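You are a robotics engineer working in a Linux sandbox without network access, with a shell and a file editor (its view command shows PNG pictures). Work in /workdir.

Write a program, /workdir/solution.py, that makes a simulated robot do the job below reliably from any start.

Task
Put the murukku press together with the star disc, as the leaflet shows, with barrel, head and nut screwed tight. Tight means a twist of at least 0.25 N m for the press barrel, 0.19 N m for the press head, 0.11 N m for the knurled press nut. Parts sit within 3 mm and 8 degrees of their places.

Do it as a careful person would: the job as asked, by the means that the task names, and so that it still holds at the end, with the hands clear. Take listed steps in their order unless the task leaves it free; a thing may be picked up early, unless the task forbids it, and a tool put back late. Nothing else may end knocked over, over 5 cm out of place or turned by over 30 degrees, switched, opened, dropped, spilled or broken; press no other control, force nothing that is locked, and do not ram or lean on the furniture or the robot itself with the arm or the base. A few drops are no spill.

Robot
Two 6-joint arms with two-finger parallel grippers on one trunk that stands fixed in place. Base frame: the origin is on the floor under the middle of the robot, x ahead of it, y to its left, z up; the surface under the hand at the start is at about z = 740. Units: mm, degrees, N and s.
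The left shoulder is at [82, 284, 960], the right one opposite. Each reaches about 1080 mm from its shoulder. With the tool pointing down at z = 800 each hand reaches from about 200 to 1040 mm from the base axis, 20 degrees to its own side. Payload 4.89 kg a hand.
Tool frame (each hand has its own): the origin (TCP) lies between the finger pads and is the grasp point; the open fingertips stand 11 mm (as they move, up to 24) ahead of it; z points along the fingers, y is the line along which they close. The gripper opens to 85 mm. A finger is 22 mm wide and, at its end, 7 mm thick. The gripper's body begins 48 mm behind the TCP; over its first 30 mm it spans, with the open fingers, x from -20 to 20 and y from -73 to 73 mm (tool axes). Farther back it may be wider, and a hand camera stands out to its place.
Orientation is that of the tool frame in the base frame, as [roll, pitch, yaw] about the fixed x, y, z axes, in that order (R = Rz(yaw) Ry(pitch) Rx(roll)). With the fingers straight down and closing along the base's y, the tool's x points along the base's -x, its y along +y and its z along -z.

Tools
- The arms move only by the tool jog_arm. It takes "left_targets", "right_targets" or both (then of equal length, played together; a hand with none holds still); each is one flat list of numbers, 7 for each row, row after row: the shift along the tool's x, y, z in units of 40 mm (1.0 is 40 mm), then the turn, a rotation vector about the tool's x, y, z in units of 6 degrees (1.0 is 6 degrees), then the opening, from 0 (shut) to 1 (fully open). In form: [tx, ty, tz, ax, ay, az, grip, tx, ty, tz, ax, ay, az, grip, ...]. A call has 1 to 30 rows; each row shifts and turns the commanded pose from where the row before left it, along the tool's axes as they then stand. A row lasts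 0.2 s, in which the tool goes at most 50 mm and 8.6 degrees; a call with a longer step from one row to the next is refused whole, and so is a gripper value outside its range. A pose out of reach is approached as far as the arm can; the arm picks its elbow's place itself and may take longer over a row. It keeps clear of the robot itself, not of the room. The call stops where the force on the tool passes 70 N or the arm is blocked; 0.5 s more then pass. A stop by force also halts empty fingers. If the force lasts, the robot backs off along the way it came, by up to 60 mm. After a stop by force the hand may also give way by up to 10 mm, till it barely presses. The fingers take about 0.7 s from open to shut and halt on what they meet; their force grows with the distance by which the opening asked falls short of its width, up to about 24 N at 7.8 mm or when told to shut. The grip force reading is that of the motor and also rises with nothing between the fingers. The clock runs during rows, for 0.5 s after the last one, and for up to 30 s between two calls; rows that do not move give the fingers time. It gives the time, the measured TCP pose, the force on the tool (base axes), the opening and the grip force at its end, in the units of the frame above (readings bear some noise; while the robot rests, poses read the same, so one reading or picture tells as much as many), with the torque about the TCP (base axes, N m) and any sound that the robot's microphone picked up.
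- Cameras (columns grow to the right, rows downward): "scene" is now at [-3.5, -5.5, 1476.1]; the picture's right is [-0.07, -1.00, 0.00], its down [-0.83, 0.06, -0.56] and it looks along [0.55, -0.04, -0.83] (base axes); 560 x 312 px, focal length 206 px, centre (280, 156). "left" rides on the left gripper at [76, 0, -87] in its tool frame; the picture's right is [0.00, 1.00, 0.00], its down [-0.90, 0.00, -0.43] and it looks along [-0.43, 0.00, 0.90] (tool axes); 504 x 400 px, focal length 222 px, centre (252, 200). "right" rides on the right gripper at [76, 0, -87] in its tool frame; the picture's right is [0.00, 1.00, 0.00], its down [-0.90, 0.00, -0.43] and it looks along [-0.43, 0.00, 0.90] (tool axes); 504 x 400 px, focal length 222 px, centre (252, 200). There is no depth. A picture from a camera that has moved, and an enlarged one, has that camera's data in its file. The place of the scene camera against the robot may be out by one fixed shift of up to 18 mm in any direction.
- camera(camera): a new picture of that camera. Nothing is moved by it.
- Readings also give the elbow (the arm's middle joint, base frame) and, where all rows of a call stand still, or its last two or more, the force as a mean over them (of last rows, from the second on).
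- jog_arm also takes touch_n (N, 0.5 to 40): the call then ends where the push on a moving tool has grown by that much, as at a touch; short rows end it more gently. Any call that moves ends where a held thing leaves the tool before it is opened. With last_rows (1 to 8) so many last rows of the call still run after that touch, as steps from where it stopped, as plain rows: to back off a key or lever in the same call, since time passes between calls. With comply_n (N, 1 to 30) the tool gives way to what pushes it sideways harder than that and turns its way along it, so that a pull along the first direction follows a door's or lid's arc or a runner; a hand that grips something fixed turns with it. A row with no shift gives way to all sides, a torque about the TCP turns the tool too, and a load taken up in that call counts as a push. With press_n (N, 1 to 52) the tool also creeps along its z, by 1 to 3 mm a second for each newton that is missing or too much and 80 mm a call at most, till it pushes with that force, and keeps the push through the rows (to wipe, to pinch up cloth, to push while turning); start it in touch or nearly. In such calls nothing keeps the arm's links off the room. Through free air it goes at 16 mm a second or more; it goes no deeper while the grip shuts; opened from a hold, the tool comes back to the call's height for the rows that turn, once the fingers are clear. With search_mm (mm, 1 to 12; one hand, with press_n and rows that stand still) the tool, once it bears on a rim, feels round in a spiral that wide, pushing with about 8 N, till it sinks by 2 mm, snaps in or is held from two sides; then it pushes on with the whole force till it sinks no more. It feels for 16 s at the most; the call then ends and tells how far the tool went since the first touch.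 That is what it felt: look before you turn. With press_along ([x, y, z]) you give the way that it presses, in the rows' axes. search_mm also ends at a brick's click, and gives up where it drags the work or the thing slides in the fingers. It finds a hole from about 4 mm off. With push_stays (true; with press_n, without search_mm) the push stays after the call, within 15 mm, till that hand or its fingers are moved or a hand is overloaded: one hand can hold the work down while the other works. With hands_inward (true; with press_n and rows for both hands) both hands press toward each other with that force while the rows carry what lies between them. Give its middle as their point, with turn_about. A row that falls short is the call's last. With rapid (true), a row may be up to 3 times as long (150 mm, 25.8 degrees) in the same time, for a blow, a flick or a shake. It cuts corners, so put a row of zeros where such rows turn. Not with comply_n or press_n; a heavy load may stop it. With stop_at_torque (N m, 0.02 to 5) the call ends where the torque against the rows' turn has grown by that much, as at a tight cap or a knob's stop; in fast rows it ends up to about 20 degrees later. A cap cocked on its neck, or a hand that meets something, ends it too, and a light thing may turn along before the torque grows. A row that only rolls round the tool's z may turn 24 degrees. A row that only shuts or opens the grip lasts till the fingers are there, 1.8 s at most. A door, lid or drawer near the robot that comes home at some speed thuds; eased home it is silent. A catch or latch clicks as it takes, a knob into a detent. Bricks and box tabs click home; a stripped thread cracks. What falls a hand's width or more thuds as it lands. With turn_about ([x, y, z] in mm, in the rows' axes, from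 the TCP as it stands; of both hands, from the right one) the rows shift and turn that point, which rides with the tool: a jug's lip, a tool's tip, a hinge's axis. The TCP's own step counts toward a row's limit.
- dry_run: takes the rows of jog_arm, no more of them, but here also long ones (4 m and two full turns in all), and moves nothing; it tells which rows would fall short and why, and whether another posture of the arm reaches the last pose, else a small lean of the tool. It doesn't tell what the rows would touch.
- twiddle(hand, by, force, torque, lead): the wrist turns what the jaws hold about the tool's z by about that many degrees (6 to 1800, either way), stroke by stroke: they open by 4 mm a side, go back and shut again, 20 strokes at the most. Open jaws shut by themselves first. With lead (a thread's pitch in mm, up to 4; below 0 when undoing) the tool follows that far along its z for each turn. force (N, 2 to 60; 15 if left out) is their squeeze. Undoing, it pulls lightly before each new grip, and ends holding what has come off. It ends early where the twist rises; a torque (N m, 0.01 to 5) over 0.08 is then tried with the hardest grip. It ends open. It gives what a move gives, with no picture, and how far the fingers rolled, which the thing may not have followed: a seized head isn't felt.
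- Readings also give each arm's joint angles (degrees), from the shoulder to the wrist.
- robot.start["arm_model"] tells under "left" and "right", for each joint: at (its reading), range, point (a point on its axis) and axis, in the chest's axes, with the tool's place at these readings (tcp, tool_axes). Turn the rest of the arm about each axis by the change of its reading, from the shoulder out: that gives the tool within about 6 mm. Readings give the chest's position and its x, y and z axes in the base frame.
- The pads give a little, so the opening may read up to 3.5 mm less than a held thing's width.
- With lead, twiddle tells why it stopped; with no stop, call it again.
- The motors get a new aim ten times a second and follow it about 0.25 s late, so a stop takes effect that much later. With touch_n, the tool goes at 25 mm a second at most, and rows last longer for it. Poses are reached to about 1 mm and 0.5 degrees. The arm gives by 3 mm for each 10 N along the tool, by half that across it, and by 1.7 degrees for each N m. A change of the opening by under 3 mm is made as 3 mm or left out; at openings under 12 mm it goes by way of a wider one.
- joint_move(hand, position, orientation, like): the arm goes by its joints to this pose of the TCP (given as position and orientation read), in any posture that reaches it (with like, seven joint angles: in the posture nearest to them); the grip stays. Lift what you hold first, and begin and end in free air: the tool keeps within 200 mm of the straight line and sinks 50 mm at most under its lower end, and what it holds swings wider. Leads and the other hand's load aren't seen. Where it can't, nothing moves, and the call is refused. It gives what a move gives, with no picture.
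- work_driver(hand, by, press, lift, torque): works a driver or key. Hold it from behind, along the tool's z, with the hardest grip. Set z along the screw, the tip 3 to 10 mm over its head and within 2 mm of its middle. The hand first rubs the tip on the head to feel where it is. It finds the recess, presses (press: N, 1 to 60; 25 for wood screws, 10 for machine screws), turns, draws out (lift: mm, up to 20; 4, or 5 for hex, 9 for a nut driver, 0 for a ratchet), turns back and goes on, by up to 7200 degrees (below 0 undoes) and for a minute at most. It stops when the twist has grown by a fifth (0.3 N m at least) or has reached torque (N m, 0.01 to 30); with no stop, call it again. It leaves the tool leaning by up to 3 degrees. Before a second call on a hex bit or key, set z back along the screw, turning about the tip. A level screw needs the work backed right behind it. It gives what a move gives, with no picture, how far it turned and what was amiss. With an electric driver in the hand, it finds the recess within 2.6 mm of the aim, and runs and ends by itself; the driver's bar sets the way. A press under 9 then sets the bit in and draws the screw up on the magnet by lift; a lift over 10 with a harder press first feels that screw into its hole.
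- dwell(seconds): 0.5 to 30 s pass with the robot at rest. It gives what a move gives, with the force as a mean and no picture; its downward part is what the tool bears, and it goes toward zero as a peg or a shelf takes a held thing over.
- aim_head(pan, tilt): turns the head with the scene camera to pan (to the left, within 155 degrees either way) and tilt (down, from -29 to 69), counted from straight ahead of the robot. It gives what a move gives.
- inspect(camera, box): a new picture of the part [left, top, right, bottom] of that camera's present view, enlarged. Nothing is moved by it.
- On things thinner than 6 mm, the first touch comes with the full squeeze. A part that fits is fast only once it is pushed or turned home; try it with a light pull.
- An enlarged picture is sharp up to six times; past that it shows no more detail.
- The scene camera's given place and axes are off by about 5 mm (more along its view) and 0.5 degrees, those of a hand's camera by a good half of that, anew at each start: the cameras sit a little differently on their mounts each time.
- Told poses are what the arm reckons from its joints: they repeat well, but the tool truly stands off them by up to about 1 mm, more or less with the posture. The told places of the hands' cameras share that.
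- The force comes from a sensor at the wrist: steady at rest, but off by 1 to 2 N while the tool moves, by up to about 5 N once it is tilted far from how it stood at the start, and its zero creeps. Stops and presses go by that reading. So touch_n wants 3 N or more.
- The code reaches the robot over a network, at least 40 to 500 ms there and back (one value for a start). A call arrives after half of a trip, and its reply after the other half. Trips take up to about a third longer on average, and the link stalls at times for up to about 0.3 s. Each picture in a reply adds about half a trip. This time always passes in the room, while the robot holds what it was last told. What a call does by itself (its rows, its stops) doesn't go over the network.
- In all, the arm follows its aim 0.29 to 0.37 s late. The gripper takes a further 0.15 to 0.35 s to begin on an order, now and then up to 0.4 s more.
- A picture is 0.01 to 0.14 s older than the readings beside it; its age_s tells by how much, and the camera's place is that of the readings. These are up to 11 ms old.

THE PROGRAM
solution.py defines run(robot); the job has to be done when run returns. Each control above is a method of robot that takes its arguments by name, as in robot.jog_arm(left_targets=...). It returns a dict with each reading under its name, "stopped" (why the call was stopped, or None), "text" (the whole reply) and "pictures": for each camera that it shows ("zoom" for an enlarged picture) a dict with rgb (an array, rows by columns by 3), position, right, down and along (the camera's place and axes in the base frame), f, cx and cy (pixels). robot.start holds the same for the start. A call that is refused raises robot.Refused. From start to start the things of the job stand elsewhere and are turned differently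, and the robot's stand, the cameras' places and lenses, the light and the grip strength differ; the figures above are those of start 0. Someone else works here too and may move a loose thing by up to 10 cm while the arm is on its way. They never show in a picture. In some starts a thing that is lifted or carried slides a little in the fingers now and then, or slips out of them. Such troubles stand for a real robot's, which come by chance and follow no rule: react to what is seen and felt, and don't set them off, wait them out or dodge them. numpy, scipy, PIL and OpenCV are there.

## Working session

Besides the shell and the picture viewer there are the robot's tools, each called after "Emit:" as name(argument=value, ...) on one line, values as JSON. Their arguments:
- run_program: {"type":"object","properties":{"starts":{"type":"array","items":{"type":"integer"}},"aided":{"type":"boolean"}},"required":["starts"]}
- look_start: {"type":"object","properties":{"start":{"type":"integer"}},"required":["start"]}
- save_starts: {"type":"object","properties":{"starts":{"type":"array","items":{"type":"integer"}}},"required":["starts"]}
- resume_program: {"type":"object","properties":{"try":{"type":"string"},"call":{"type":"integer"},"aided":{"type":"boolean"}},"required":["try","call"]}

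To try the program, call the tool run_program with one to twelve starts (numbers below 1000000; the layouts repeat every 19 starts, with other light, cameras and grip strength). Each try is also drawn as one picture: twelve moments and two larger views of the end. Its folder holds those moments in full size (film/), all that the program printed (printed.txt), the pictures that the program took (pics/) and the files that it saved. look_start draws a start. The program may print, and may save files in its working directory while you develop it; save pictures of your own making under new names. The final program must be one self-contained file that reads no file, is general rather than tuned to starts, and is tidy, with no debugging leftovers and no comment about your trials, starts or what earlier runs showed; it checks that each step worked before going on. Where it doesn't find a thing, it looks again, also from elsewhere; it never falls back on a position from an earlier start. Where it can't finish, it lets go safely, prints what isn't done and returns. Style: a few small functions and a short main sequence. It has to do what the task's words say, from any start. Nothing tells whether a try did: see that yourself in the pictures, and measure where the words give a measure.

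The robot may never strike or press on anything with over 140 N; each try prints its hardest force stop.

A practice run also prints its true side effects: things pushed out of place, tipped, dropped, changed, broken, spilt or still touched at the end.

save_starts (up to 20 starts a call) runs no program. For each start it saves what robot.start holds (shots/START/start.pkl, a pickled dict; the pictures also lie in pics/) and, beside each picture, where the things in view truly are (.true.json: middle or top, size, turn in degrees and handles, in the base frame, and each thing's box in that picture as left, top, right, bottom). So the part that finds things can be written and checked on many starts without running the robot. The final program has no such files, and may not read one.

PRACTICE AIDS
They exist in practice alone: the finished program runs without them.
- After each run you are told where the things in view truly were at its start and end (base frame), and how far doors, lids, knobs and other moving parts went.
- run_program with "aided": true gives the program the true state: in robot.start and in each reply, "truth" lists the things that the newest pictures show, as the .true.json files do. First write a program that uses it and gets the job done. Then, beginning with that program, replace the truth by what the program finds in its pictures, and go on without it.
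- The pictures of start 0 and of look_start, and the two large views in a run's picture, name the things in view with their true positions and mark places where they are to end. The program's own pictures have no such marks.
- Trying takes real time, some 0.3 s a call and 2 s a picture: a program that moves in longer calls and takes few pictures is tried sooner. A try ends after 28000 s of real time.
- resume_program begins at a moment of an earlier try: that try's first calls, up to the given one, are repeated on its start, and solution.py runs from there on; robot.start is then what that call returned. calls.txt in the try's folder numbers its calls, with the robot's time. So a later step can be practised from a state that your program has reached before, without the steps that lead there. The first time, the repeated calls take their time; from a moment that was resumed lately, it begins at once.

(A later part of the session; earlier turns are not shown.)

```bash
cd /workdir && ls && wc -l dev/*.py && cat dev/geo.py dev/shapes.py
```

```text
build.sh
dev
last.sh
mont.py
pics
runs
shots
solution.py
start0
tab.py
   190 dev/arm.py
   173 dev/bench.py
    35 dev/d1.py
    98 dev/debug.py
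    15 dev/e1.py
    13 dev/e10.py
    25 dev/e11.py
    15 dev/e12.py
    13 dev/e13.py
    17 dev/e14.py
    18 dev/e15.py
    13 dev/e16.py
    31 dev/e2.py
    14 dev/e3.py
    26 dev/e4.py
    16 dev/e5.py
    22 dev/e6.py
     9 dev/e7.py
    15 dev/e8.py
    19 dev/e9.py
    67 dev/fake.py
    66 dev/geo.py
   169 dev/hands.py
    76 dev/lib0.py
   122 dev/m0.py
    77 dev/off.py
    18 dev/reach.py
    77 dev/search.py
   107 dev/shapes.py
     9 dev/show.py
   173 dev/steps.py
     4 dev/sub.py
   170 dev/vision.py
    27 dev/viz.py
  1939 total
from collections import namedtuple
from functools import lru_cache
from itertools import product

import cv2
import numpy as np
from scipy.ndimage import percentile_filter
from scipy.spatial.transform import Rotation

X, Y, UP = np.eye(3)
TABLE, BOARD, POST = 740.0, 748.0, 756.5
CAMERA, FRAME, FOCAL = np.array([76, 0, -87]), np.array([504, 400]), 222


class Trouble(Exception):
    """A step did not go as it should."""


# ---------------------------------------------------------------- geometry

def unit(v):
    return v / np.linalg.norm(v, axis=-1, keepdims=True)


def turn(axis, degrees=1.0):
    return Rotation.from_rotvec(np.multiply(axis, np.radians(degrees))).as_matrix()


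def rotvec(R):
    return np.degrees(Rotation.from_matrix(R).as_rotvec())


def bearing(v):
    return np.degrees(np.arctan2(v[1], v[0]))


def pose(p=(0, 0, 0), R=np.eye(3)):
    T = np.eye(4)
    T[:3, :3], T[:3, 3] = R, p
    return T


def apply(T, points):
    return points @ T[:3, :3].T + T[:3, 3]


def tilt(T):
    return np.degrees(np.arccos(np.clip(T[2, 2], -1, 1)))


def tool(azimuth, lean=0.0):
    """Tool axes with the camera towards azimuth; a positive lean points the fingers that way."""
    return turn(UP, azimuth) @ np.diag([1.0, -1.0, -1.0]) @ turn(Y, lean)


def fingertip(width):
    """How far the fingertips stand ahead of the TCP at this opening."""
    return np.sqrt(57.15 ** 2 - (width / 2 - 6) ** 2) - 32.97


def box(x, y, z):
    return np.array([[a, b, c] for a in x for b in y for c in z], float)


def moved(T, shift):
    return pose(shift) @ T

# ---------------------------------------------------------------- the parts

class Outline:
    """A circle (given its radius) or a polygon round the origin, as evenly spaced points."""

    def __init__(self, shape, spacing):
        if np.isscalar(shape):
            angles = np.linspace(0, 2 * np.pi, 90, endpoint=False)
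            shape = shape * np.c_[np.cos(angles), np.sin(angles)]
        corners = np.array([*shape, shape[0]]) @ [1, 1j]
        run = np.r_[0, np.cumsum(np.abs(np.diff(corners)))]
        at = np.linspace(0, run[-1], max(16, int(run[-1] / spacing)), endpoint=False) + 0.4
        self.points = np.interp(at, run, corners)
        self.along = np.interp(at + 0.3, run, corners) - np.interp(at - 0.3, run, corners)
        self.along /= np.abs(self.along)
        self.size = np.abs(self.points).max()
        order = np.argsort(np.angle(self.points))
        self.polar = np.angle(self.points[order]), np.abs(self.points[order])

    def beyond(self, xy):
        return np.abs(xy) - np.interp(np.angle(xy), *self.polar)


class Piece:
    """An outline drawn up from height low to high, perhaps with a hole through it."""

    def __init__(self, colour, low, high, outer, hole=None, x=0.0, spacing=2.0):
        self.colour, self.low, self.high, self.x, self.spacing = colour, low, high, x, spacing
        self.raised = lambda rise: Piece(colour, low + rise, high + rise, outer, hole, x, spacing)
        self.outer = Outline(outer, spacing)
        self.hole = None if hole is None else Outline(hole, spacing / 1.5)
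        rims = [(o, z) for o in (self.outer, self.hole) if o for z in {low, high}]
        self.points = np.vstack([np.c_[o.points.real + x, o.points.imag, 0 * o.points.real + z] for o, z in rims])
        self.along = np.vstack([np.c_[o.along.real, o.along.imag, 0 * o.along.real] for o, _ in rims])
        face = np.outer(np.arange(1, 0.3, -22 / self.outer.size), self.outer.points[::4]).ravel() + x
        levels = np.linspace(low, high, int(np.ceil((high - low) / 10)) + 1)
        self.cloud = np.array([[p.real, p.imag, z] for p in face for z in levels])

    def sides(self, eye):
        """Points on the side contours, as seen from eye."""
        o = self.outer
        facing = ((eye[0] - self.x + 1j * eye[1] - o.points) / o.along).imag
        i = np.flatnonzero(facing * np.roll(facing, -1) < 0)
        j = (i + 1) % len(facing)
        xy = (o.points[i] * facing[j] - o.points[j] * facing[i]) / (facing[j] - facing[i])
        heights = np.arange(self.low + 1, self.high - 0.9, self.spacing)
        return np.array([[p.real + self.x, p.imag, z] for p in xy for z in heights]).reshape(-1, 3)

    def hides(self, points, eye):
        ray = unit(eye - points)
        bounds = (np.array([[self.low + 0.1], [self.high - 0.1]]) - points[:, 2]) / (ray[:, 2] + 1e-9)
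        near, far = np.maximum(bounds.min(0), 0.3), np.minimum(bounds.max(0), 150)
        start, step = points[:, :2] @ [1, 1j] - self.x, ray[:, :2] @ [1, 1j]
        closest = np.clip(-(start / step).real, near, far)
        xy = start + step * np.array([near, closest, far])
        hidden = (far > near) & (self.outer.beyond(xy).min(0) < -0.3)
        return hidden & (self.hole.beyond(xy).max(0) > 0.3) if self.hole else hidden


class Part:
    """Pieces on a common axis z, with the origin at the middle of the part's foot."""

    def __init__(self, name, pieces, patch, slants=(0,), period=0):
        self.name, self.pieces, self.patch, self.slants, self.period = name, pieces, patch, slants, period
        self.colour, self.cloud = pieces[0].colour, np.vstack([piece.cloud for piece in pieces])
        self.points = np.vstack([piece.points for piece in pieces])
        _, same, count = np.unique(self.points, axis=0, return_inverse=True, return_counts=True)
        self.seamless = count[same.ravel()] == 1
        self.middle = (self.points.min(0) + self.points.max(0)) / 2
        self.size = np.linalg.norm(self.points - self.middle, axis=1).max()

    def edges(self, T, eye, others=()):
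        """Visible edge points, their directions (both in the part's frame) and colours."""
        sides = [piece.sides(apply(np.linalg.inv(T), eye)) for piece in self.pieces]
        points = np.vstack([self.points, *sides])
        along = np.vstack([piece.along for piece in self.pieces] + [UP + 0 * side for side in sides])
        counts = [len(piece.points) for piece in self.pieces] + [len(side) for side in sides]
        colours = np.repeat([piece.colour for piece in self.pieces] * 2, counts)
        seen = np.r_[self.seamless, np.ones(len(points) - len(self.points), bool)]
        for part, place in [(self, T), *others]:
            back = np.linalg.inv(place)
            for piece in part.pieces:
                seen &= ~piece.hides(apply(back @ T, points), apply(back, eye))
        return points[seen], along[seen], colours[seen]


BRASS, RED, PALE = range(3)
STAR = [((9.5, 4.6)[k % 2] * turn(UP, 30 * k)[:2, 0]) for k in range(12)]
ARM = [(59.6, 2.5), (58, 5.6), (55.3, 6.8), (12, 10.8), (-6.5, 10.8), (-9.7, 9.5), (-10.8, 6.5)]
ARM = ARM + [(x, -y) for x, y in reversed(ARM)]

SHEET = [(-155, -210), (155, -210), (155, 210), (-155, 210)]

RING = Part("ring", [Piece(BRASS, 0.4, 3.9, 28.3, 18), Piece(BRASS, 3.9, 17.5, 28.3, 24.5)], 700)
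DISC = Part("star disc", [Piece(BRASS, 0, 2, 23.5, STAR)], 800, period=60)
BARREL = Part("barrel", [Piece(PALE, 0, 90, 23.8, 22.2)], 1900, (0, 90))
PISTON = Part("piston", [Piece(PALE, 1, 18, 20.4), Piece(PALE, 18, 30, 8)], 600, (0, 20))
HEAD = Part("head", [Piece(BRASS, 0, 12, 28.3, 24.5), Piece(BRASS, 12, 16, 28.3), Piece(BRASS, 16, 25, 10.3),
                     Piece(PALE, 25, 62, 6.5), Piece(PALE, 62, 66, 11), Piece(PALE, 66, 77.7, 4.9),
                     Piece(PALE, 77.7, 90, 2.9)], 700, (0, 109))
CRANK = Part("crank", [Piece(PALE, 0, 12, ARM, 5.25), Piece(PALE, 12, 37.7, 3, x=51.7)], 500, period=360)
WASHER = Part("washer", [Piece(PALE, 1.7, 1.7, 9, 3.6, spacing=1.5)], 70)
NUT = Part("nut", [Piece(BRASS, 0.4, 11, 10.9), Piece(BRASS, 15.7, 15.7, 8.4)], 180)
GRIP = Part("grip", [Piece(RED, 0.4, 28, 8.8, 3.5)], 120)
SPARES = [Part("spare disc", [Piece(PALE, 2, 2, 23.5)], 800) for _ in range(2)]
LEAFLET = Part("leaflet", [Piece(PALE, 0, 0, SHEET, spacing=8)], 0, (-59,))
```

```bash
cd /workdir && cat dev/vision.py dev/search.py
```

```text
# ---------------------------------------------------------------- seeing

def table_tint(shots):
    """The colour of the table top, which is the commonest one in these pictures."""
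    rgb = np.vstack([cv2.GaussianBlur(shot["rgb"], (0, 0), 2)[:300:4, ::4].reshape(-1, 3) for shot in shots]) + 2.0
    blue = np.log(rgb[:, 2] / rgb[:, 0])
    counts, levels = np.histogram(blue, np.arange(-0.35, 0.1, 0.01))
    commonest = levels[np.convolve(counts, [1, 2, 3, 2, 1], "same").argmax()] + 0.005
    tint = np.median(rgb[np.abs(blue - commonest) < 0.02], axis=0)
    return np.float32(tint / tint.mean())


class Picture:
    """A picture from a hand's camera, reduced to the parts' colours and to its edges."""

    def __init__(self, shot, hand, error, tint, covers):
        self.shot, self.hand, self.covers = shot, hand, covers
        self.rgb = shot["rgb"] / tint
        r, g, b = np.moveaxis(np.log(cv2.GaussianBlur(self.rgb, (0, 0), 1.7) + 3), 2, 0)
        shrink = np.clip((shot["position"][2] - TABLE) / shot["f"] / 8, 0.02, 0.12)
        ground = percentile_filter(cv2.resize(b - r, None, fx=shrink, fy=shrink, interpolation=cv2.INTER_AREA), 70, 15)
        blue = b - r - cv2.resize(np.clip(ground, -0.1, 0), r.shape[::-1])
        pale = np.minimum((blue - 0.03) / 0.05, (g - np.percentile(g, 80) + 1.1) / 0.3)
        self.colours = np.clip([(g - b - 0.4) / 0.2, (r - g - 0.5) / 0.2, pale], 0, 1)
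        self.mount(error)

    def mount(self, error):
        """Place the camera, given the error of its mount (shift and turn in the tool's axes)."""
        R, shot = self.hand[:3, :3], self.shot
        self.eye = shot["position"] + R @ error[:3]
        self.axes = np.array([shot["right"], shot["down"], shot["along"]]) @ turn(R @ error[3:]).T

    def project(self, points):
        """Pixel positions as complex numbers."""
        q = (points - self.eye) @ self.axes.T
        centre = self.shot["cx"] - 0.5 + 1j * (self.shot["cy"] - 0.5)
        return centre + self.shot["f"] * (q[..., 0] + 1j * q[..., 1]) / np.maximum(q[..., 2], 5)

    def scale(self, point):
        return self.shot["f"] / max((point - self.eye) @ self.axes[2], 5)

    def free(self, covers):
        """A mask of the picture without its border and without the hulls of these sets of points."""
        mask = np.pad(np.ones(np.subtract(self.rgb.shape[:2], 4), np.uint8), 2)
        for uv in map(self.project, covers):
            cv2.fillConvexPoly(mask, cv2.convexHull(np.c_[uv.real, uv.imag].astype(np.int32)), 0)
        return mask

    @lru_cache(10)
    def layers(self, blur):
        """Maps of each colour's edges (their doubled direction), of each colour, of any, and of the free view."""
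        light = np.log(cv2.GaussianBlur(self.rgb, (0, 0), blur) + 15)
        slope = (cv2.Sobel(light, -1, 1, 0) + 1j * cv2.Sobel(light, -1, 0, 1)) * (blur / 8)
        around = np.ones((2 * int(2 * blur) + 1,) * 2, np.uint8)
        free = cv2.erode(self.free(self.covers), around)
        brass, red = (cv2.dilate(colour, around) for colour in self.colours[:2])
        common, power = slope.sum(2) / 3, (slope.real ** 2 + slope.imag ** 2).sum(2)
        square, edges = (slope ** 2).sum(2), []
        for gate, shading in zip((brass, red, 1 - 0.7 * np.maximum(brass, red)), (0.2, 0.5, 1.0)):
            shade = 3 * (1 - shading ** 2) * common ** 2
            strength = np.sqrt(np.abs(power - np.abs(shade))) + 1e-6
            edges.append((square - shade) * (free * (0.15 + 0.85 * gate) / strength / (cv2.dilate(strength, around) + 0.03)))
        return np.array([*edges, *self.colours * free, self.colours.max(0) * free, free], np.complex64)

    def patches(self, part, known):
        """The places on the table behind patches of the part's colour and size that no known thing explains."""
        covers = [apply(T, piece.points) for thing, T in known for piece in thing.pieces]
        free = cv2.erode(self.free(self.covers + covers), np.ones((5, 5), np.uint8))
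        _, _, stats, middles = cv2.connectedComponentsWithStats(free * (self.colours[part.colour] > 0.5))
        rays = np.c_[(middles - [self.shot["cx"], self.shot["cy"]]) / self.shot["f"], np.ones(len(middles))] @ self.axes
        depths = (TABLE + 20 - self.eye[2]) / rays[:, 2]
        areas = stats[:, 4] * (depths / self.shot["f"]) ** 2
        return (self.eye + rays * depths[:, None])[(areas > part.patch) & (areas < 12000) & (depths > 0) & (depths < 700)]

    def sample(self, blur, layers, uv):
        maps = self.layers(min(1, 1.5, 2.2, 3.2, key=lambda level: abs(level - blur)))
        u = np.clip(np.rint(uv.real).astype(int), 0, maps.shape[2] - 1)
        v = np.clip(np.rint(uv.imag).astype(int), 0, maps.shape[1] - 1)
        return maps[layers, v, u]

    def shows(self, points):
        """The share of these points that lie in the free view."""
        return self.sample(1, -1, self.project(points)).real.mean()

    def outline(self, part, T, others=()):
        """A part's visible edge points, their pixels, their normals in the picture and their colours."""
        points, along, colours = part.edges(T, self.eye, others)
        uv = self.project(apply(T, points))
        normals = 1j * (self.project(apply(T, points + 0.1 * along)) - uv) + 1e-9
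        return points, uv, normals / np.abs(normals), colours

    def silhouette(self, part, T):
        """Points that the part covers, their colours, and points just around these (in the part's frame)."""
        eye = apply(np.linalg.inv(T), self.eye)
        ray = unit(part.middle - eye)
        ticks = np.linspace(-1.4, 1.4, 29) * part.size
        grid = part.middle + box(ticks, ticks, [0]) @ np.linalg.svd([ray])[2][[1, 2, 0]]
        behind = grid + unit(grid - eye) * part.size
        colours = np.full(len(grid), -1)
        for piece in reversed(part.pieces):
            colours[piece.hides(behind, eye)] = piece.colour
        inside = colours >= 0
        around = cv2.dilate(inside.reshape(29, 29).astype(np.uint8), np.ones((5, 5), np.uint8)).ravel() > inside
        return grid[inside], colours[inside], grid[around]


def nudge(T, change, about):
    """T shifted by change[:3] and turned by change[3:] about one of its own points."""
    centre = apply(T, about)
    return pose(centre + change[:3], turn(change[3:])) @ pose(-centre) @ T


def edge_offsets(picture, part, T, reach, others=()):
    """Where the picture's edges lie off the part's outline, within about reach mm."""
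    scale = picture.scale(apply(T, part.middle))
    blur, spread = np.clip(reach * scale / 2.5, 1, 3), max(reach * scale, 1.2)
    points, uv, normals, colours = picture.outline(part, T, others)
    steps = np.linspace(-2.5, 2.5, 21) * spread
    found = picture.sample(blur, colours[:, None], uv[:, None] + normals[:, None] * steps)
    match = np.maximum((found / normals[:, None] ** 2).real, 0)
    weights = match ** 3 * np.exp(-0.5 * (steps / spread) ** 2)
    total = weights.sum(1) + 1e-6
    free = picture.sample(blur, -1, uv).real > 0
    support = (match * np.exp(-0.5 * (steps / spread) ** 2)).max(1)
    return points[free], normals[free], (weights @ steps / total)[free], support[free], scale


def slopes(function, size):
    return np.array([(function(0.01 * step) - function(-0.01 * step)) / 0.02 for step in np.eye(size)]).T


def fit(part, T, pictures, doubt, others=(), reach=2.5, axes=np.eye(3)):
    """Pull a part's pose onto the pictures' edges; returns it with the share of the outline that is borne out.

    doubt holds how far T may be off: shifts along the axes in mm and turns about them in degrees."""
    scaled = np.kron(np.eye(2), axes) / doubt
    first, change, prior = T, np.zeros(6), scaled @ scaled.T
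    for reach in np.r_[np.geomspace(reach, 0.4, 9), 0.35, 0.35, 0.35]:
        T, A, b, supports = nudge(first, change, part.middle), prior.copy(), -prior @ change, []
        for picture in pictures:
            points, normals, offsets, support, scale = edge_offsets(picture, part, T, reach, others)
            J = slopes(lambda d: (picture.project(apply(nudge(first, change + d, part.middle), points)) / normals).real, 6)
            weighted = J.T * support ** 2 / (4 * (reach * scale) ** 2 + 4)
            A, b = A + weighted @ J, b + 1.5 * weighted @ offsets
            supports.append(support)
        change = change + np.linalg.solve(A, b)
    supports = np.concatenate(supports)
    return nudge(first, change, part.middle), supports.sum() / (len(supports) + 10)


def calibrate(part, T, pictures):
    """The error of a hand camera's mount, from pictures of one resting part taken with the hand turned."""
    state = np.zeros(12)
    prior = np.diag(1 / np.square([4, 4, 4, 0.4, 0.4, 0.4, 5, 5, 0.3, 0.3, 0.3, 0.3]))

    def across(picture, points, normals, state):
        picture.mount(state[:6])
        return (picture.project(apply(nudge(T, state[6:], part.middle), points)) / normals).real

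    for reach in np.r_[np.geomspace(3, 0.4, 14), [0.35] * 6]:
        A, b = prior.copy(), -prior @ state
        for picture in pictures:
            picture.mount(state[:6])
            points, normals, offsets, support, scale = edge_offsets(picture, part, nudge(T, state[6:], part.middle), reach)
            J = slopes(lambda d: across(picture, points, normals, state + d), 12)
            weighted = J.T * support ** 2 / (4 * (reach * scale) ** 2 + 4)
            A, b = A + weighted @ J, b + 1.5 * weighted @ offsets
        state = state + np.linalg.solve(A, b)
    return state[:6], nudge(T, state[6:], part.middle)

def rests(part, slant, fineness):
    """The ways a part may lie at this slant, with its middle over the origin and its lowest point at height 0."""
    first, last = (-16, 17) if part is LEAFLET else (0, 360 if slant % 180 else part.period)
    for yaw in np.arange(first, last + 0.1, 80 * fineness / part.size / (np.sin(np.radians(abs(slant))) if slant % 180 else 1)):
        T = pose(R=turn(UP, yaw) @ turn(Y, slant)) @ pose(-part.middle)
        yield pose(-UP * apply(T, part.points)[:, 2].min()) @ T


def some(items, count=50):
    return items[np.linspace(0, len(items) - 1, min(count, len(items))).astype(int)]


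def sweep(part, T, pictures, shifts, step):
    """How well the pictures' edges and colours bear out the part at T, moved by each of these small shifts."""
    sums = np.zeros((3, 2, len(shifts)))
    for picture in pictures:
        points, _, normals, colours = picture.outline(part, T)
        inside, fills, around = picture.silhouette(part, T)
        blur = np.clip(0.55 * step * picture.scale(T[:3, 3]), 1, 4)
        tests = [(points, colours, normals ** 2), (inside, fills + 3, 1 + 0 * fills), (around, [6], [1])]
        for total, (points, layers, expected) in zip(sums, tests):
            uv = picture.project(apply(T, some(points))[:, None] + shifts)
            total[0] += (picture.sample(blur, some(np.c_[layers]), uv) / some(np.c_[expected])).real.mean(0)
            total[1] += picture.sample(blur, -1, uv).real.mean(0)
    edges, inside, around = sums[:, 0] / np.maximum(sums[:, 1], [[0.8], [0.6], [0.1]])
    return np.maximum(edges + 0.1, 0) * np.maximum(inside - around, 0)


def search(part, pictures, centre, half, step, floors, others=()):
    """The likeliest pose of a part that rests within half of centre, with its merit."""
    ticks, found = np.arange(-half, half + 0.1, step), []
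    shifts = box(ticks, ticks, floors)
    for slant in part.slants:
        for rest in rests(part, slant, step):
            T = moved(rest, [*centre[:2], floors[0]])
            scores = sweep(part, T, pictures, shifts - UP * floors[0], step)
            found.append((scores.max(), moved(T, shifts[scores.argmax()] - UP * floors[0])))
    found = [T for score, T in sorted(found, key=lambda item: -item[0])[:25] if score > 0.08]
    fits = [fit(part, T, pictures, [4, 4, 4, 5, 5, 5], others, 3)[0]
            for T in apart(found, lambda T: apply(T, part.size * (X if part is CRANK else UP)), 8)[:3]]
    return max([(0, None)] + [(merit(part, T, pictures), T) for T in fits], key=lambda item: item[0])


def apart(items, place, gap):
    """The items without those that lie within gap of an earlier one."""
    kept = []
    for item in items:
        if all(np.linalg.norm(place(item) - place(other)) > gap for other in kept):
            kept.append(item)
    return kept


def merit(part, T, pictures):
    return sweep(part, T, pictures, np.zeros((1, 3)), 1)[0]


def level(part, T):
    """The same pose, but a round part turned about its axis so that its y is level."""
    if part.period:
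        return T
    return pose(T[:3, 3], turn(UP, bearing(T[:3, 2])) @ turn(Y, tilt(T)))


def finds(part, pictures, known):
    """The poses that a part may have behind the patches which no known thing explains, with their merits."""
    spots = [spot for picture in pictures for spot in picture.patches(part, known)]
    for spot in apart(spots, lambda spot: spot, 0.3 * part.size + 5):
        room = spot + part.size * box(*[np.linspace(-1, 1, 5)] * 2, [0])
        seeing = sorted(pictures, key=lambda picture: -picture.shows(room) - 0.2 * picture.scale(spot))
        seeing = [picture for picture in apart(seeing, lambda picture: picture.eye, 10)[:2] if picture.shows(room) > 0.4]
        step = np.clip(part.size / 10, 1.5, 5)
        floors = np.arange(0, 12.1, 2 * step)
        floors += (POST if part in (DISC, WASHER, *SPARES) else (TABLE + BOARD) / 2) - floors.mean()
        score, T = search(part, seeing, spot, 0.7 * part.size + 8, step, floors)
        if score > 0.1:
            yield score * (0.4 + 0.3 * len(seeing)), T
```

```bash
cd /workdir && cat dev/arm.py dev/bench.py
```

```text
# ---------------------------------------------------------------- the arms

def hand_boxes(width):
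    """The hand as boxes in the tool's axes (low and high corner, mirrored in y), from the fingertips back."""
    tip, half = fingertip(width), width / 2
    return np.array([[(-11, half, tip - 37), (11, half + 7, tip)], [(-11, half, tip - 37), (11, half + 13, tip - 6)],
                     [(-16, half, -60), (16, half + 31, tip - 36)], [(-20, 0, -100), (20, 70, -48)],
                     [(20, 0, -116), (97, 21, -81)], [(-55, 0, -122), (37, 15, -82)], [(-38, 0, -290), (38, 38, -100)]])


def box_points(boxes, count=2):
    """A grid of points in each of these boxes and in their mirror images."""
    return np.array([box(*np.linspace(low, high, count).T) * [1, side, 1] for low, high in boxes for side in (1, -1)])


def between(a, b, roll, share):
    """The pose at this share of the way from a to b, the wrist rolling by roll degrees in all."""
    swing = rotvec(a[:3, :3].T @ b[:3, :3] @ turn(UP, -roll))
    return pose(a[:3, 3] + share * (b - a)[:3, 3], a[:3, :3] @ turn(swing * share) @ turn(UP, roll * share))


def route(a, b, roll, stations, step):
    """Poses from a to b, one for each row, through stations (share of the way, height)."""
    span = np.linalg.norm((b - a)[:2, 3])
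    angle = abs(roll) + np.linalg.norm(rotvec(a[:3, :3].T @ b[:3, :3] @ turn(UP, -roll)))
    poses = []
    for first, last in zip(stations, stations[1:]):
        share, rise = np.abs(np.subtract(last, first))
        rows = int(np.ceil(max(np.hypot(share * span, rise) / step, share * angle / 8.3)))
        for share, height in np.linspace(first, last, rows + 1)[1:]:
            poses.append(between(a, b, roll, share))
            poses[-1][2, 3] = height
    return poses


def stations(a, b, lifts):
    """Up from a, across, and down to b, by these two lifts; the height changes near the higher end."""
    first, last = lifts + [a[2, 3], b[2, 3]]
    near, far = np.minimum(np.array([130, 260]) / (np.linalg.norm((b - a)[:2, 3]) + 1), 1)
    bends = (near, far) if first > last else (1 - far, 1 - near)
    return [(0, a[2, 3]), (0, first), (bends[0], first), (bends[1], last), (1, last), (1, b[2, 3])]


def gaps(points, boxes, T):
    """How far each point, and lastly the boards, lie from a hand made of these boxes."""
    local = apply(np.linalg.inv(T), points)
    local[:, 1] = np.abs(local[:, 1])
    beyond = np.maximum(boxes[:, :1] - local, local - boxes[:, 1:])
    distances = np.linalg.norm(np.maximum(beyond, 0), axis=2) + np.minimum(beyond.max(2), 0)
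    return np.r_[distances.min(0), apply(T, box_points(boxes[2:]))[..., 2].min() - BOARD]


def back(T, distance):
    """A hand's pose drawn back along its fingers."""
    return T @ pose(-distance * UP)


class Arm:
    """One arm with its gripper and camera, and the part that it carries."""

    def __init__(self, robot, readings, side):
        self.robot, self.readings, self.side, self.sign = robot, readings, side, 1 if side == "left" else -1
        self.model = {key: np.array(value, float) for key, value in robot.start["arm_model"][side].items()}
        self.sense = np.sign(self.model["axis"][6] @ self.model["tool_axes"][2])
        self.width, self.error, self.tint = 85.0, np.zeros(6), np.ones(3, np.float32)
        self.part = self.in_hand = self.taken_at = None

    def call(self, name, **arguments):
        try:
            reply = getattr(self.robot, name)(**arguments)
        except self.robot.Refused as refusal:
            raise Trouble(f"{name} was refused: {refusal}") from refusal
        self.readings.update(reply)
        return reply

    def read(self, name):
        return np.array(self.readings[f"{self.side}_{name}"], float)

    @property
    def pose(self):
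        return pose(self.read("position"), Rotation.from_euler("xyz", self.read("orientation"), True).as_matrix())

    def links(self, angles):
        """The joints' places and axes, and the tool's pose, at these joint angles."""
        T, points, axes = pose(self.readings["chest position"]), [], []
        for point, axis, change in zip(self.model["point"], self.model["axis"], angles - self.model["at"]):
            points.append(apply(T, point))
            axes.append(T[:3, :3] @ axis)
            T = T @ pose(point, turn(axis, change)) @ pose(-point)
        return np.array(points), np.array(axes), T @ pose(self.model["tcp"], self.model["tool_axes"].T)

    def solve(self, goal):
        """Joint angles for a pose, or None where it is out of reach or folds the arm onto the robot."""
        angles = np.array([0, 15, 0, 90, 105, 90, 0.0])
        for _ in range(25):
            points, axes, T = self.links(angles)
            error = np.r_[(goal - T)[:3, 3] / 300, (goal - T)[:3, 2]]
            if np.abs(error).max() < 1e-3:
                angles[6] = self.sense * bearing(goal[:3, 0] @ T[:3, :2])
                low, high = self.model["range"].T
                free = 20 < angles[3] < 157.5 and points[5, 0] > 110 and points[3:6, 2].min() > TABLE + 105
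                return angles if free and np.all((1.02 * angles >= low) & (1.02 * angles <= high)) else None
            J = np.c_[np.cross(axes, T[:3, 3] - points) / 300, np.cross(axes, T[:3, 2])][:6].T
            step = np.degrees(np.linalg.solve(J.T @ J + 1e-3 * np.eye(6), J.T @ error))
            angles[:6] += step * min(1, 20 / np.abs(step).max())
        return None

    def boxes(self):
        """The hand as boxes, with one more round the part that it carries."""
        boxes = hand_boxes(self.read("opening"))
        if not self.part:
            return boxes
        points = apply(self.in_hand, self.part.points)
        points[:, 1] = np.abs(points[:, 1])
        return np.r_[boxes, [[points.min(0) * [1, 0, 1], points.max(0)]]]

    def roll_to(self, angle):
        """The roll about the tool's z that brings the last joint to this angle."""
        return self.sense * (angle - self.read("joint angles")[6])

    def targets(self, poses):
        """The rows that lead through these poses, split into calls."""
        steps = [np.linalg.inv(a) @ b for a, b in zip([self.pose, *poses], poses)]
        rows = np.round([[*step[:3, 3] / 40, *rotvec(step[:3, :3]) / 6, self.width / 85] for step in steps], 6)
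        return [{f"{self.side}_targets": rows[first:first + 30].ravel().tolist()} for first in range(0, len(rows), 30)]

    def reaches(self, goal):
        angles = self.solve(goal)
        if angles is None:
            return False
        poses = [between(self.pose, goal, self.roll_to(angles[6]), share) for share in np.linspace(0.2, 1, 5)]
        return "no clear posture" not in self.call("dry_run", **self.targets(poses)[0])["text"]

    def follow(self, poses, **options):
        """Go through these poses, one in each row; returns why the arm stopped early, if it did."""
        for targets in self.targets(poses):
            stopped = self.call("jog_arm", **targets, **options)["stopped"]
            if self.part and self.read("opening") < 8:
                part, self.part = self.part, None
                raise Trouble(f"the {part.name} slipped out of the fingers")
            if stopped and not options:
                raise Trouble(f"the {self.side} arm was stopped: {stopped}")
            if stopped:
                return stopped
        return None

    def go(self, goal, step=40, **options):
        """Go straight to a pose nearby."""
        start = self.pose
        return self.follow(route(start, goal, 0, [(0, start[2, 3]), (1, goal[2, 3])], step), **options)

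    def swing(self, point, axis, degrees, rate, **options):
        """Turn the hand about a line, by rate degrees in a row."""
        start, angles = self.pose, np.linspace(0, degrees, int(np.ceil(abs(degrees) / rate)) + 1)[1:]
        return self.follow([pose(point, turn(axis, angle)) @ pose(-point) @ start for angle in angles], **options)

    def roll(self, degrees, rate, **options):
        return self.swing(self.pose[:3, 3], self.pose[:3, 2], degrees, rate, **options)

    def open(self, width):
        self.part = None
        if self.width != min(width, 85):
            self.width = min(width, 85)
            self.follow([self.pose])

    def grip(self, width):
        self.open(0)
        if not -5 < self.read("opening") - width < 2.5:
            raise Trouble(f"the {self.side} hand closed to {self.read('opening'):.0f} mm instead of {width:.0f} mm")

    def twist(self, point):
        """The torque on the hand about the upright line through a point, in N m."""
        return (self.read("ft_torque") + np.cross(self.read("position") - point, self.read("contact_force")) / 1000)[2]

    def shoot(self, window):
        return self.call("inspect", camera=self.side, box=[int(edge) for edge in window])["pictures"]["zoom"]

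    def picture(self, shot, hand=None, hidden=()):
        hand = self.pose if hand is None else hand
        fingers = box_points(hand_boxes(self.read("opening"))[:4])
        return Picture(shot, hand, self.error, self.tint, [*apply(hand, fingers), *hidden])

    def close_up(self, point, radius, hidden=()):
        """An enlarged picture of what lies within radius of a point."""
        view = turn(Y, 25.5) @ (apply(np.linalg.inv(self.pose), point) - CAMERA - self.error[:3])
        middle = np.clip(FRAME / 2 + FOCAL * np.array([view[1], -view[0]]) / view[2], 30, FRAME - 30)
        half = FRAME / FRAME[1] * max(FOCAL * radius / view[2], 34)
        return self.picture(self.shoot([*np.maximum(middle - half, 0), *np.minimum(middle + half, FRAME)]), None, hidden)


# ---------------------------------------------------------------- the table

LOOSE = [RING, DISC, HEAD, BARREL, PISTON, *SPARES, CRANK, NUT, GRIP, WASHER]
LIFTS = (0, 15, 30, 50, 75, 110, 160, 220)
WHOLE, TILES = [0, 0, 504, 400], ([0, 0, 302, 240], [202, 0, 504, 240])


def awkwardness(arm, T):
    """Hands work best from above or from their own side, with the jaws level and the camera towards the robot."""
    x, y, z = T[:3, :3].T
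    return 5 * x[0] + 40 * abs(y[2]) + 30 * (1 + z[2]) + (10 * arm.sign * z[1] - 5 * z[0]) * np.hypot(*z[:2])


class Bench:
    """Both arms, and where the things on the table are known to be."""

    def __init__(self, robot):
        readings = dict(robot.start)
        self.arms = [Arm(robot, readings, side) for side in ("left", "right")]
        self.places, self.fitted, self.site = {}, [], None

    def other(self, arm):
        return self.arms[arm is self.arms[0]]

    def middle(self, part):
        return apply(self.places[part], part.middle)

    def neighbours(self, part, point):
        return [(thing, T) for thing, T in self.places.items()
                if thing is not part and np.linalg.norm(self.middle(thing) - point) < 140]

    def obstacles(self, arm, skip=()):
        other = self.other(arm)
        hand = apply(other.pose, box_points(other.boxes(), 4).reshape(-1, 3))
        return np.vstack([hand] + [apply(T, thing.cloud) for thing, T in self.places.items() if thing not in skip])

    def choose(self, arm, options, width, also=lambda T: [T], skip=()):
        """Of options (cost, hand pose, ...), the handiest one that is clear of everything and within reach."""
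        points, boxes, rated = self.obstacles(arm, skip), hand_boxes(width), []
        for option in options:
            gap = min(gaps(points, boxes, T).min() for T in also(option[1]))
            if gap > 1:
                rated.append((option[0] + awkwardness(arm, option[1]) + 3 * max(12 - gap, 0), option))
        for _, option in sorted(rated, key=lambda item: item[0]):
            if all(map(arm.reaches, also(option[1]))):
                return option[1:]
        raise Trouble(f"the {arm.side} hand has no room")

    def travel(self, arm, goal):
        """Move a hand to a pose by the lowest route that is clear of everything known."""
        start, angles, points, boxes = arm.pose, arm.solve(goal), self.obstacles(arm), arm.boxes()
        if angles is None:
            raise Trouble(f"a pose is out of the {arm.side} arm's reach")
        room = np.minimum(gaps(points, boxes, start), gaps(points, boxes, goal)) - 3
        for margin, lifts in product((20, 4), sorted(box(LIFTS, LIFTS, [0])[:, :2], key=sum)):
            poses = route(start, goal, arm.roll_to(angles[6]), stations(start, goal, lifts), 30 if arm.part else 45)
            if all(np.all(gaps(points, boxes, T) >= np.minimum(room, margin)) for T in poses):
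                break
        else:
            raise Trouble(f"the {arm.side} hand has no clear way")
        arm.follow(poses)
        if np.abs(arm.pose - goal).max() > 3:
            arm.go(goal)
        if np.abs(arm.pose - goal).max() > 5:
            raise Trouble(f"the {arm.side} arm fell short")

    def park(self, arm):
        if arm.sign * (arm.pose[1, 3] - self.site[1]) < 290 or arm.pose[2, 2] > -0.9:
            spots = [(z / 20, pose([x, self.site[1] + 310 * arm.sign, z], tool(180))) for x in (480, 540) for z in (835, 890)]
            self.travel(arm, *self.choose(arm, spots, 85))

    def roles(self, part):
        """The arm on a part's side and the other one, which gets out of its way."""
        if part not in self.places:
            self.survey()
        if part not in self.places:
            raise Trouble(f"the {part.name} is nowhere to be seen")
        arm = self.arms[bool(self.middle(part)[1] < self.site[1] - 60)]
        self.park(self.other(arm))
        return arm, self.other(arm)

    def survey(self):
        """Look over the table from above with both hands."""
        views = []
        for arm, y in zip(self.arms, (190, -230)):
            shots = []
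            arm.open(85)
            for x, aside, lean in (660, 25, -8), (560, -25, 0), (470, 25, 10), (400, -25, 10):
                self.travel(arm, pose([x, y + aside, 1020], tool(180, lean)))
                shots += [(arm.shoot(tile), arm.pose) for tile in TILES]
            arm.tint = table_tint([shot for shot, _ in shots])
            views.append([arm.picture(shot, hand) for shot, hand in shots])
        if LEAFLET not in self.places:
            self.find_leaflet(self.arms[0])
        self.update(views, 0)

    def find_leaflet(self, arm):
        self.travel(arm, pose([500, 170, 1000], tool(180, -35)))
        score, T = search(LEAFLET, [arm.picture(arm.shoot(WHOLE))], (880, 150), 200, 5, [TABLE])
        if score > 0.1:
            self.places[LEAFLET] = T

    def update(self, views, least):
        """Find anew the loose things that the pictures (a list for each hand) don't bear out where they were."""
        missing = [thing for thing in LOOSE if thing not in self.fitted and not self.still_there(thing, views)]
        known = [(thing, T) for thing, T in self.places.items() if thing not in missing]
        for thing in missing:
            found = [item for pictures in views for item in finds(thing, pictures, known) if item[0] > least]
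            if found:
                self.places[thing] = max(found, key=lambda item: item[0])[1]
                known.append((thing, self.places[thing]))

    def still_there(self, thing, views):
        if thing not in self.places:
            return False
        T = self.places[thing]
        seeing = max(([p for p in pictures if p.shows(apply(T, thing.points)) > 0.8] for pictures in views), key=len)[:2]
        if seeing:
            T, _ = fit(thing, T, seeing, [4, 4, 4, 4, 4, 4], reach=3)
            if merit(thing, T, seeing) < 0.2:
                return False
        self.places[thing] = T
        return True

    def viewpoints(self, arm, point, top, overhead=25):
        """Take a hand to two poses side by side from which its camera looks down on a point."""
        def pair(T):
            return [T @ pose(30 * side * Y) for side in (-1, 1)]

        options = []
        for azimuth, lean, rise in box((180, 135, 225, 90, 270), (0, 15, 30), (0, 40)):
            R = tool(azimuth, lean)
            spot = point - overhead * R[:, 0]
            options.append((lean / 3 + rise / 4, pose(spot + R[:, 2] * (max(830, top + 25) + rise - spot[2]) / R[2, 2], R)))
        for T in sorted(pair(*self.choose(arm, options, arm.width, pair)), key=lambda T: np.linalg.norm(T - arm.pose)):
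            self.travel(arm, T)
            yield

    def look(self, arm, part):
        """Find a loose part's pose from close by, following it if it was moved; returns the pictures."""
        arm.open(85)
        for _ in range(3):
            middle, wide, close = self.middle(part), [], []
            for _ in self.viewpoints(arm, middle, apply(self.places[part], part.points)[:, 2].max()):
                wide.append(arm.picture(arm.shoot(WHOLE)))
                close.append(arm.close_up(middle, part.size + 22))
            self.update([wide], 0.2)
            if np.linalg.norm(self.middle(part) - middle) < 14:
                step, floors = np.clip(part.size / 18, 1, 3), np.linspace(TABLE, POST, 5)
                score, T = search(part, close, self.middle(part), 9, step, floors, self.neighbours(part, middle))
                if score > 0.14:
                    self.places[part] = level(part, T)
                    return close
        del self.places[part]
        raise Trouble(f"the {part.name} is not where it was seen")

    def sight_press(self, arm, height):
        """Correct the place of the press from a picture of it at this height, taken from where the hand is."""
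        press = Part("press", [piece.raised(self.places[part][2, 3] - TABLE)
                               for part in (RING, BARREL, HEAD) if part in self.fitted for piece in part.pieces], 0)
        carried = [apply(arm.pose @ arm.in_hand, piece.points) for piece in arm.part.pieces] if arm.part else []
        picture = arm.close_up(self.site + height * UP, 50, carried)
        above = [(part, self.places[part]) for part in (CRANK, WASHER, NUT) if part in self.fitted]
        T, support = fit(press, pose(self.site), [picture], [3, 3, 0.3, 0.1, 0.1, 0.1], above)
        if support < 0.15:
            raise Trouble("the press is not where it was")
        self.shift_press(apply(T, height * UP) - self.site)

    def shift_press(self, shift):
        self.site = self.site + shift * [1, 1, 0]
        self.places.update({part: moved(self.places[part], shift * [1, 1, 0]) for part in self.fitted})
```

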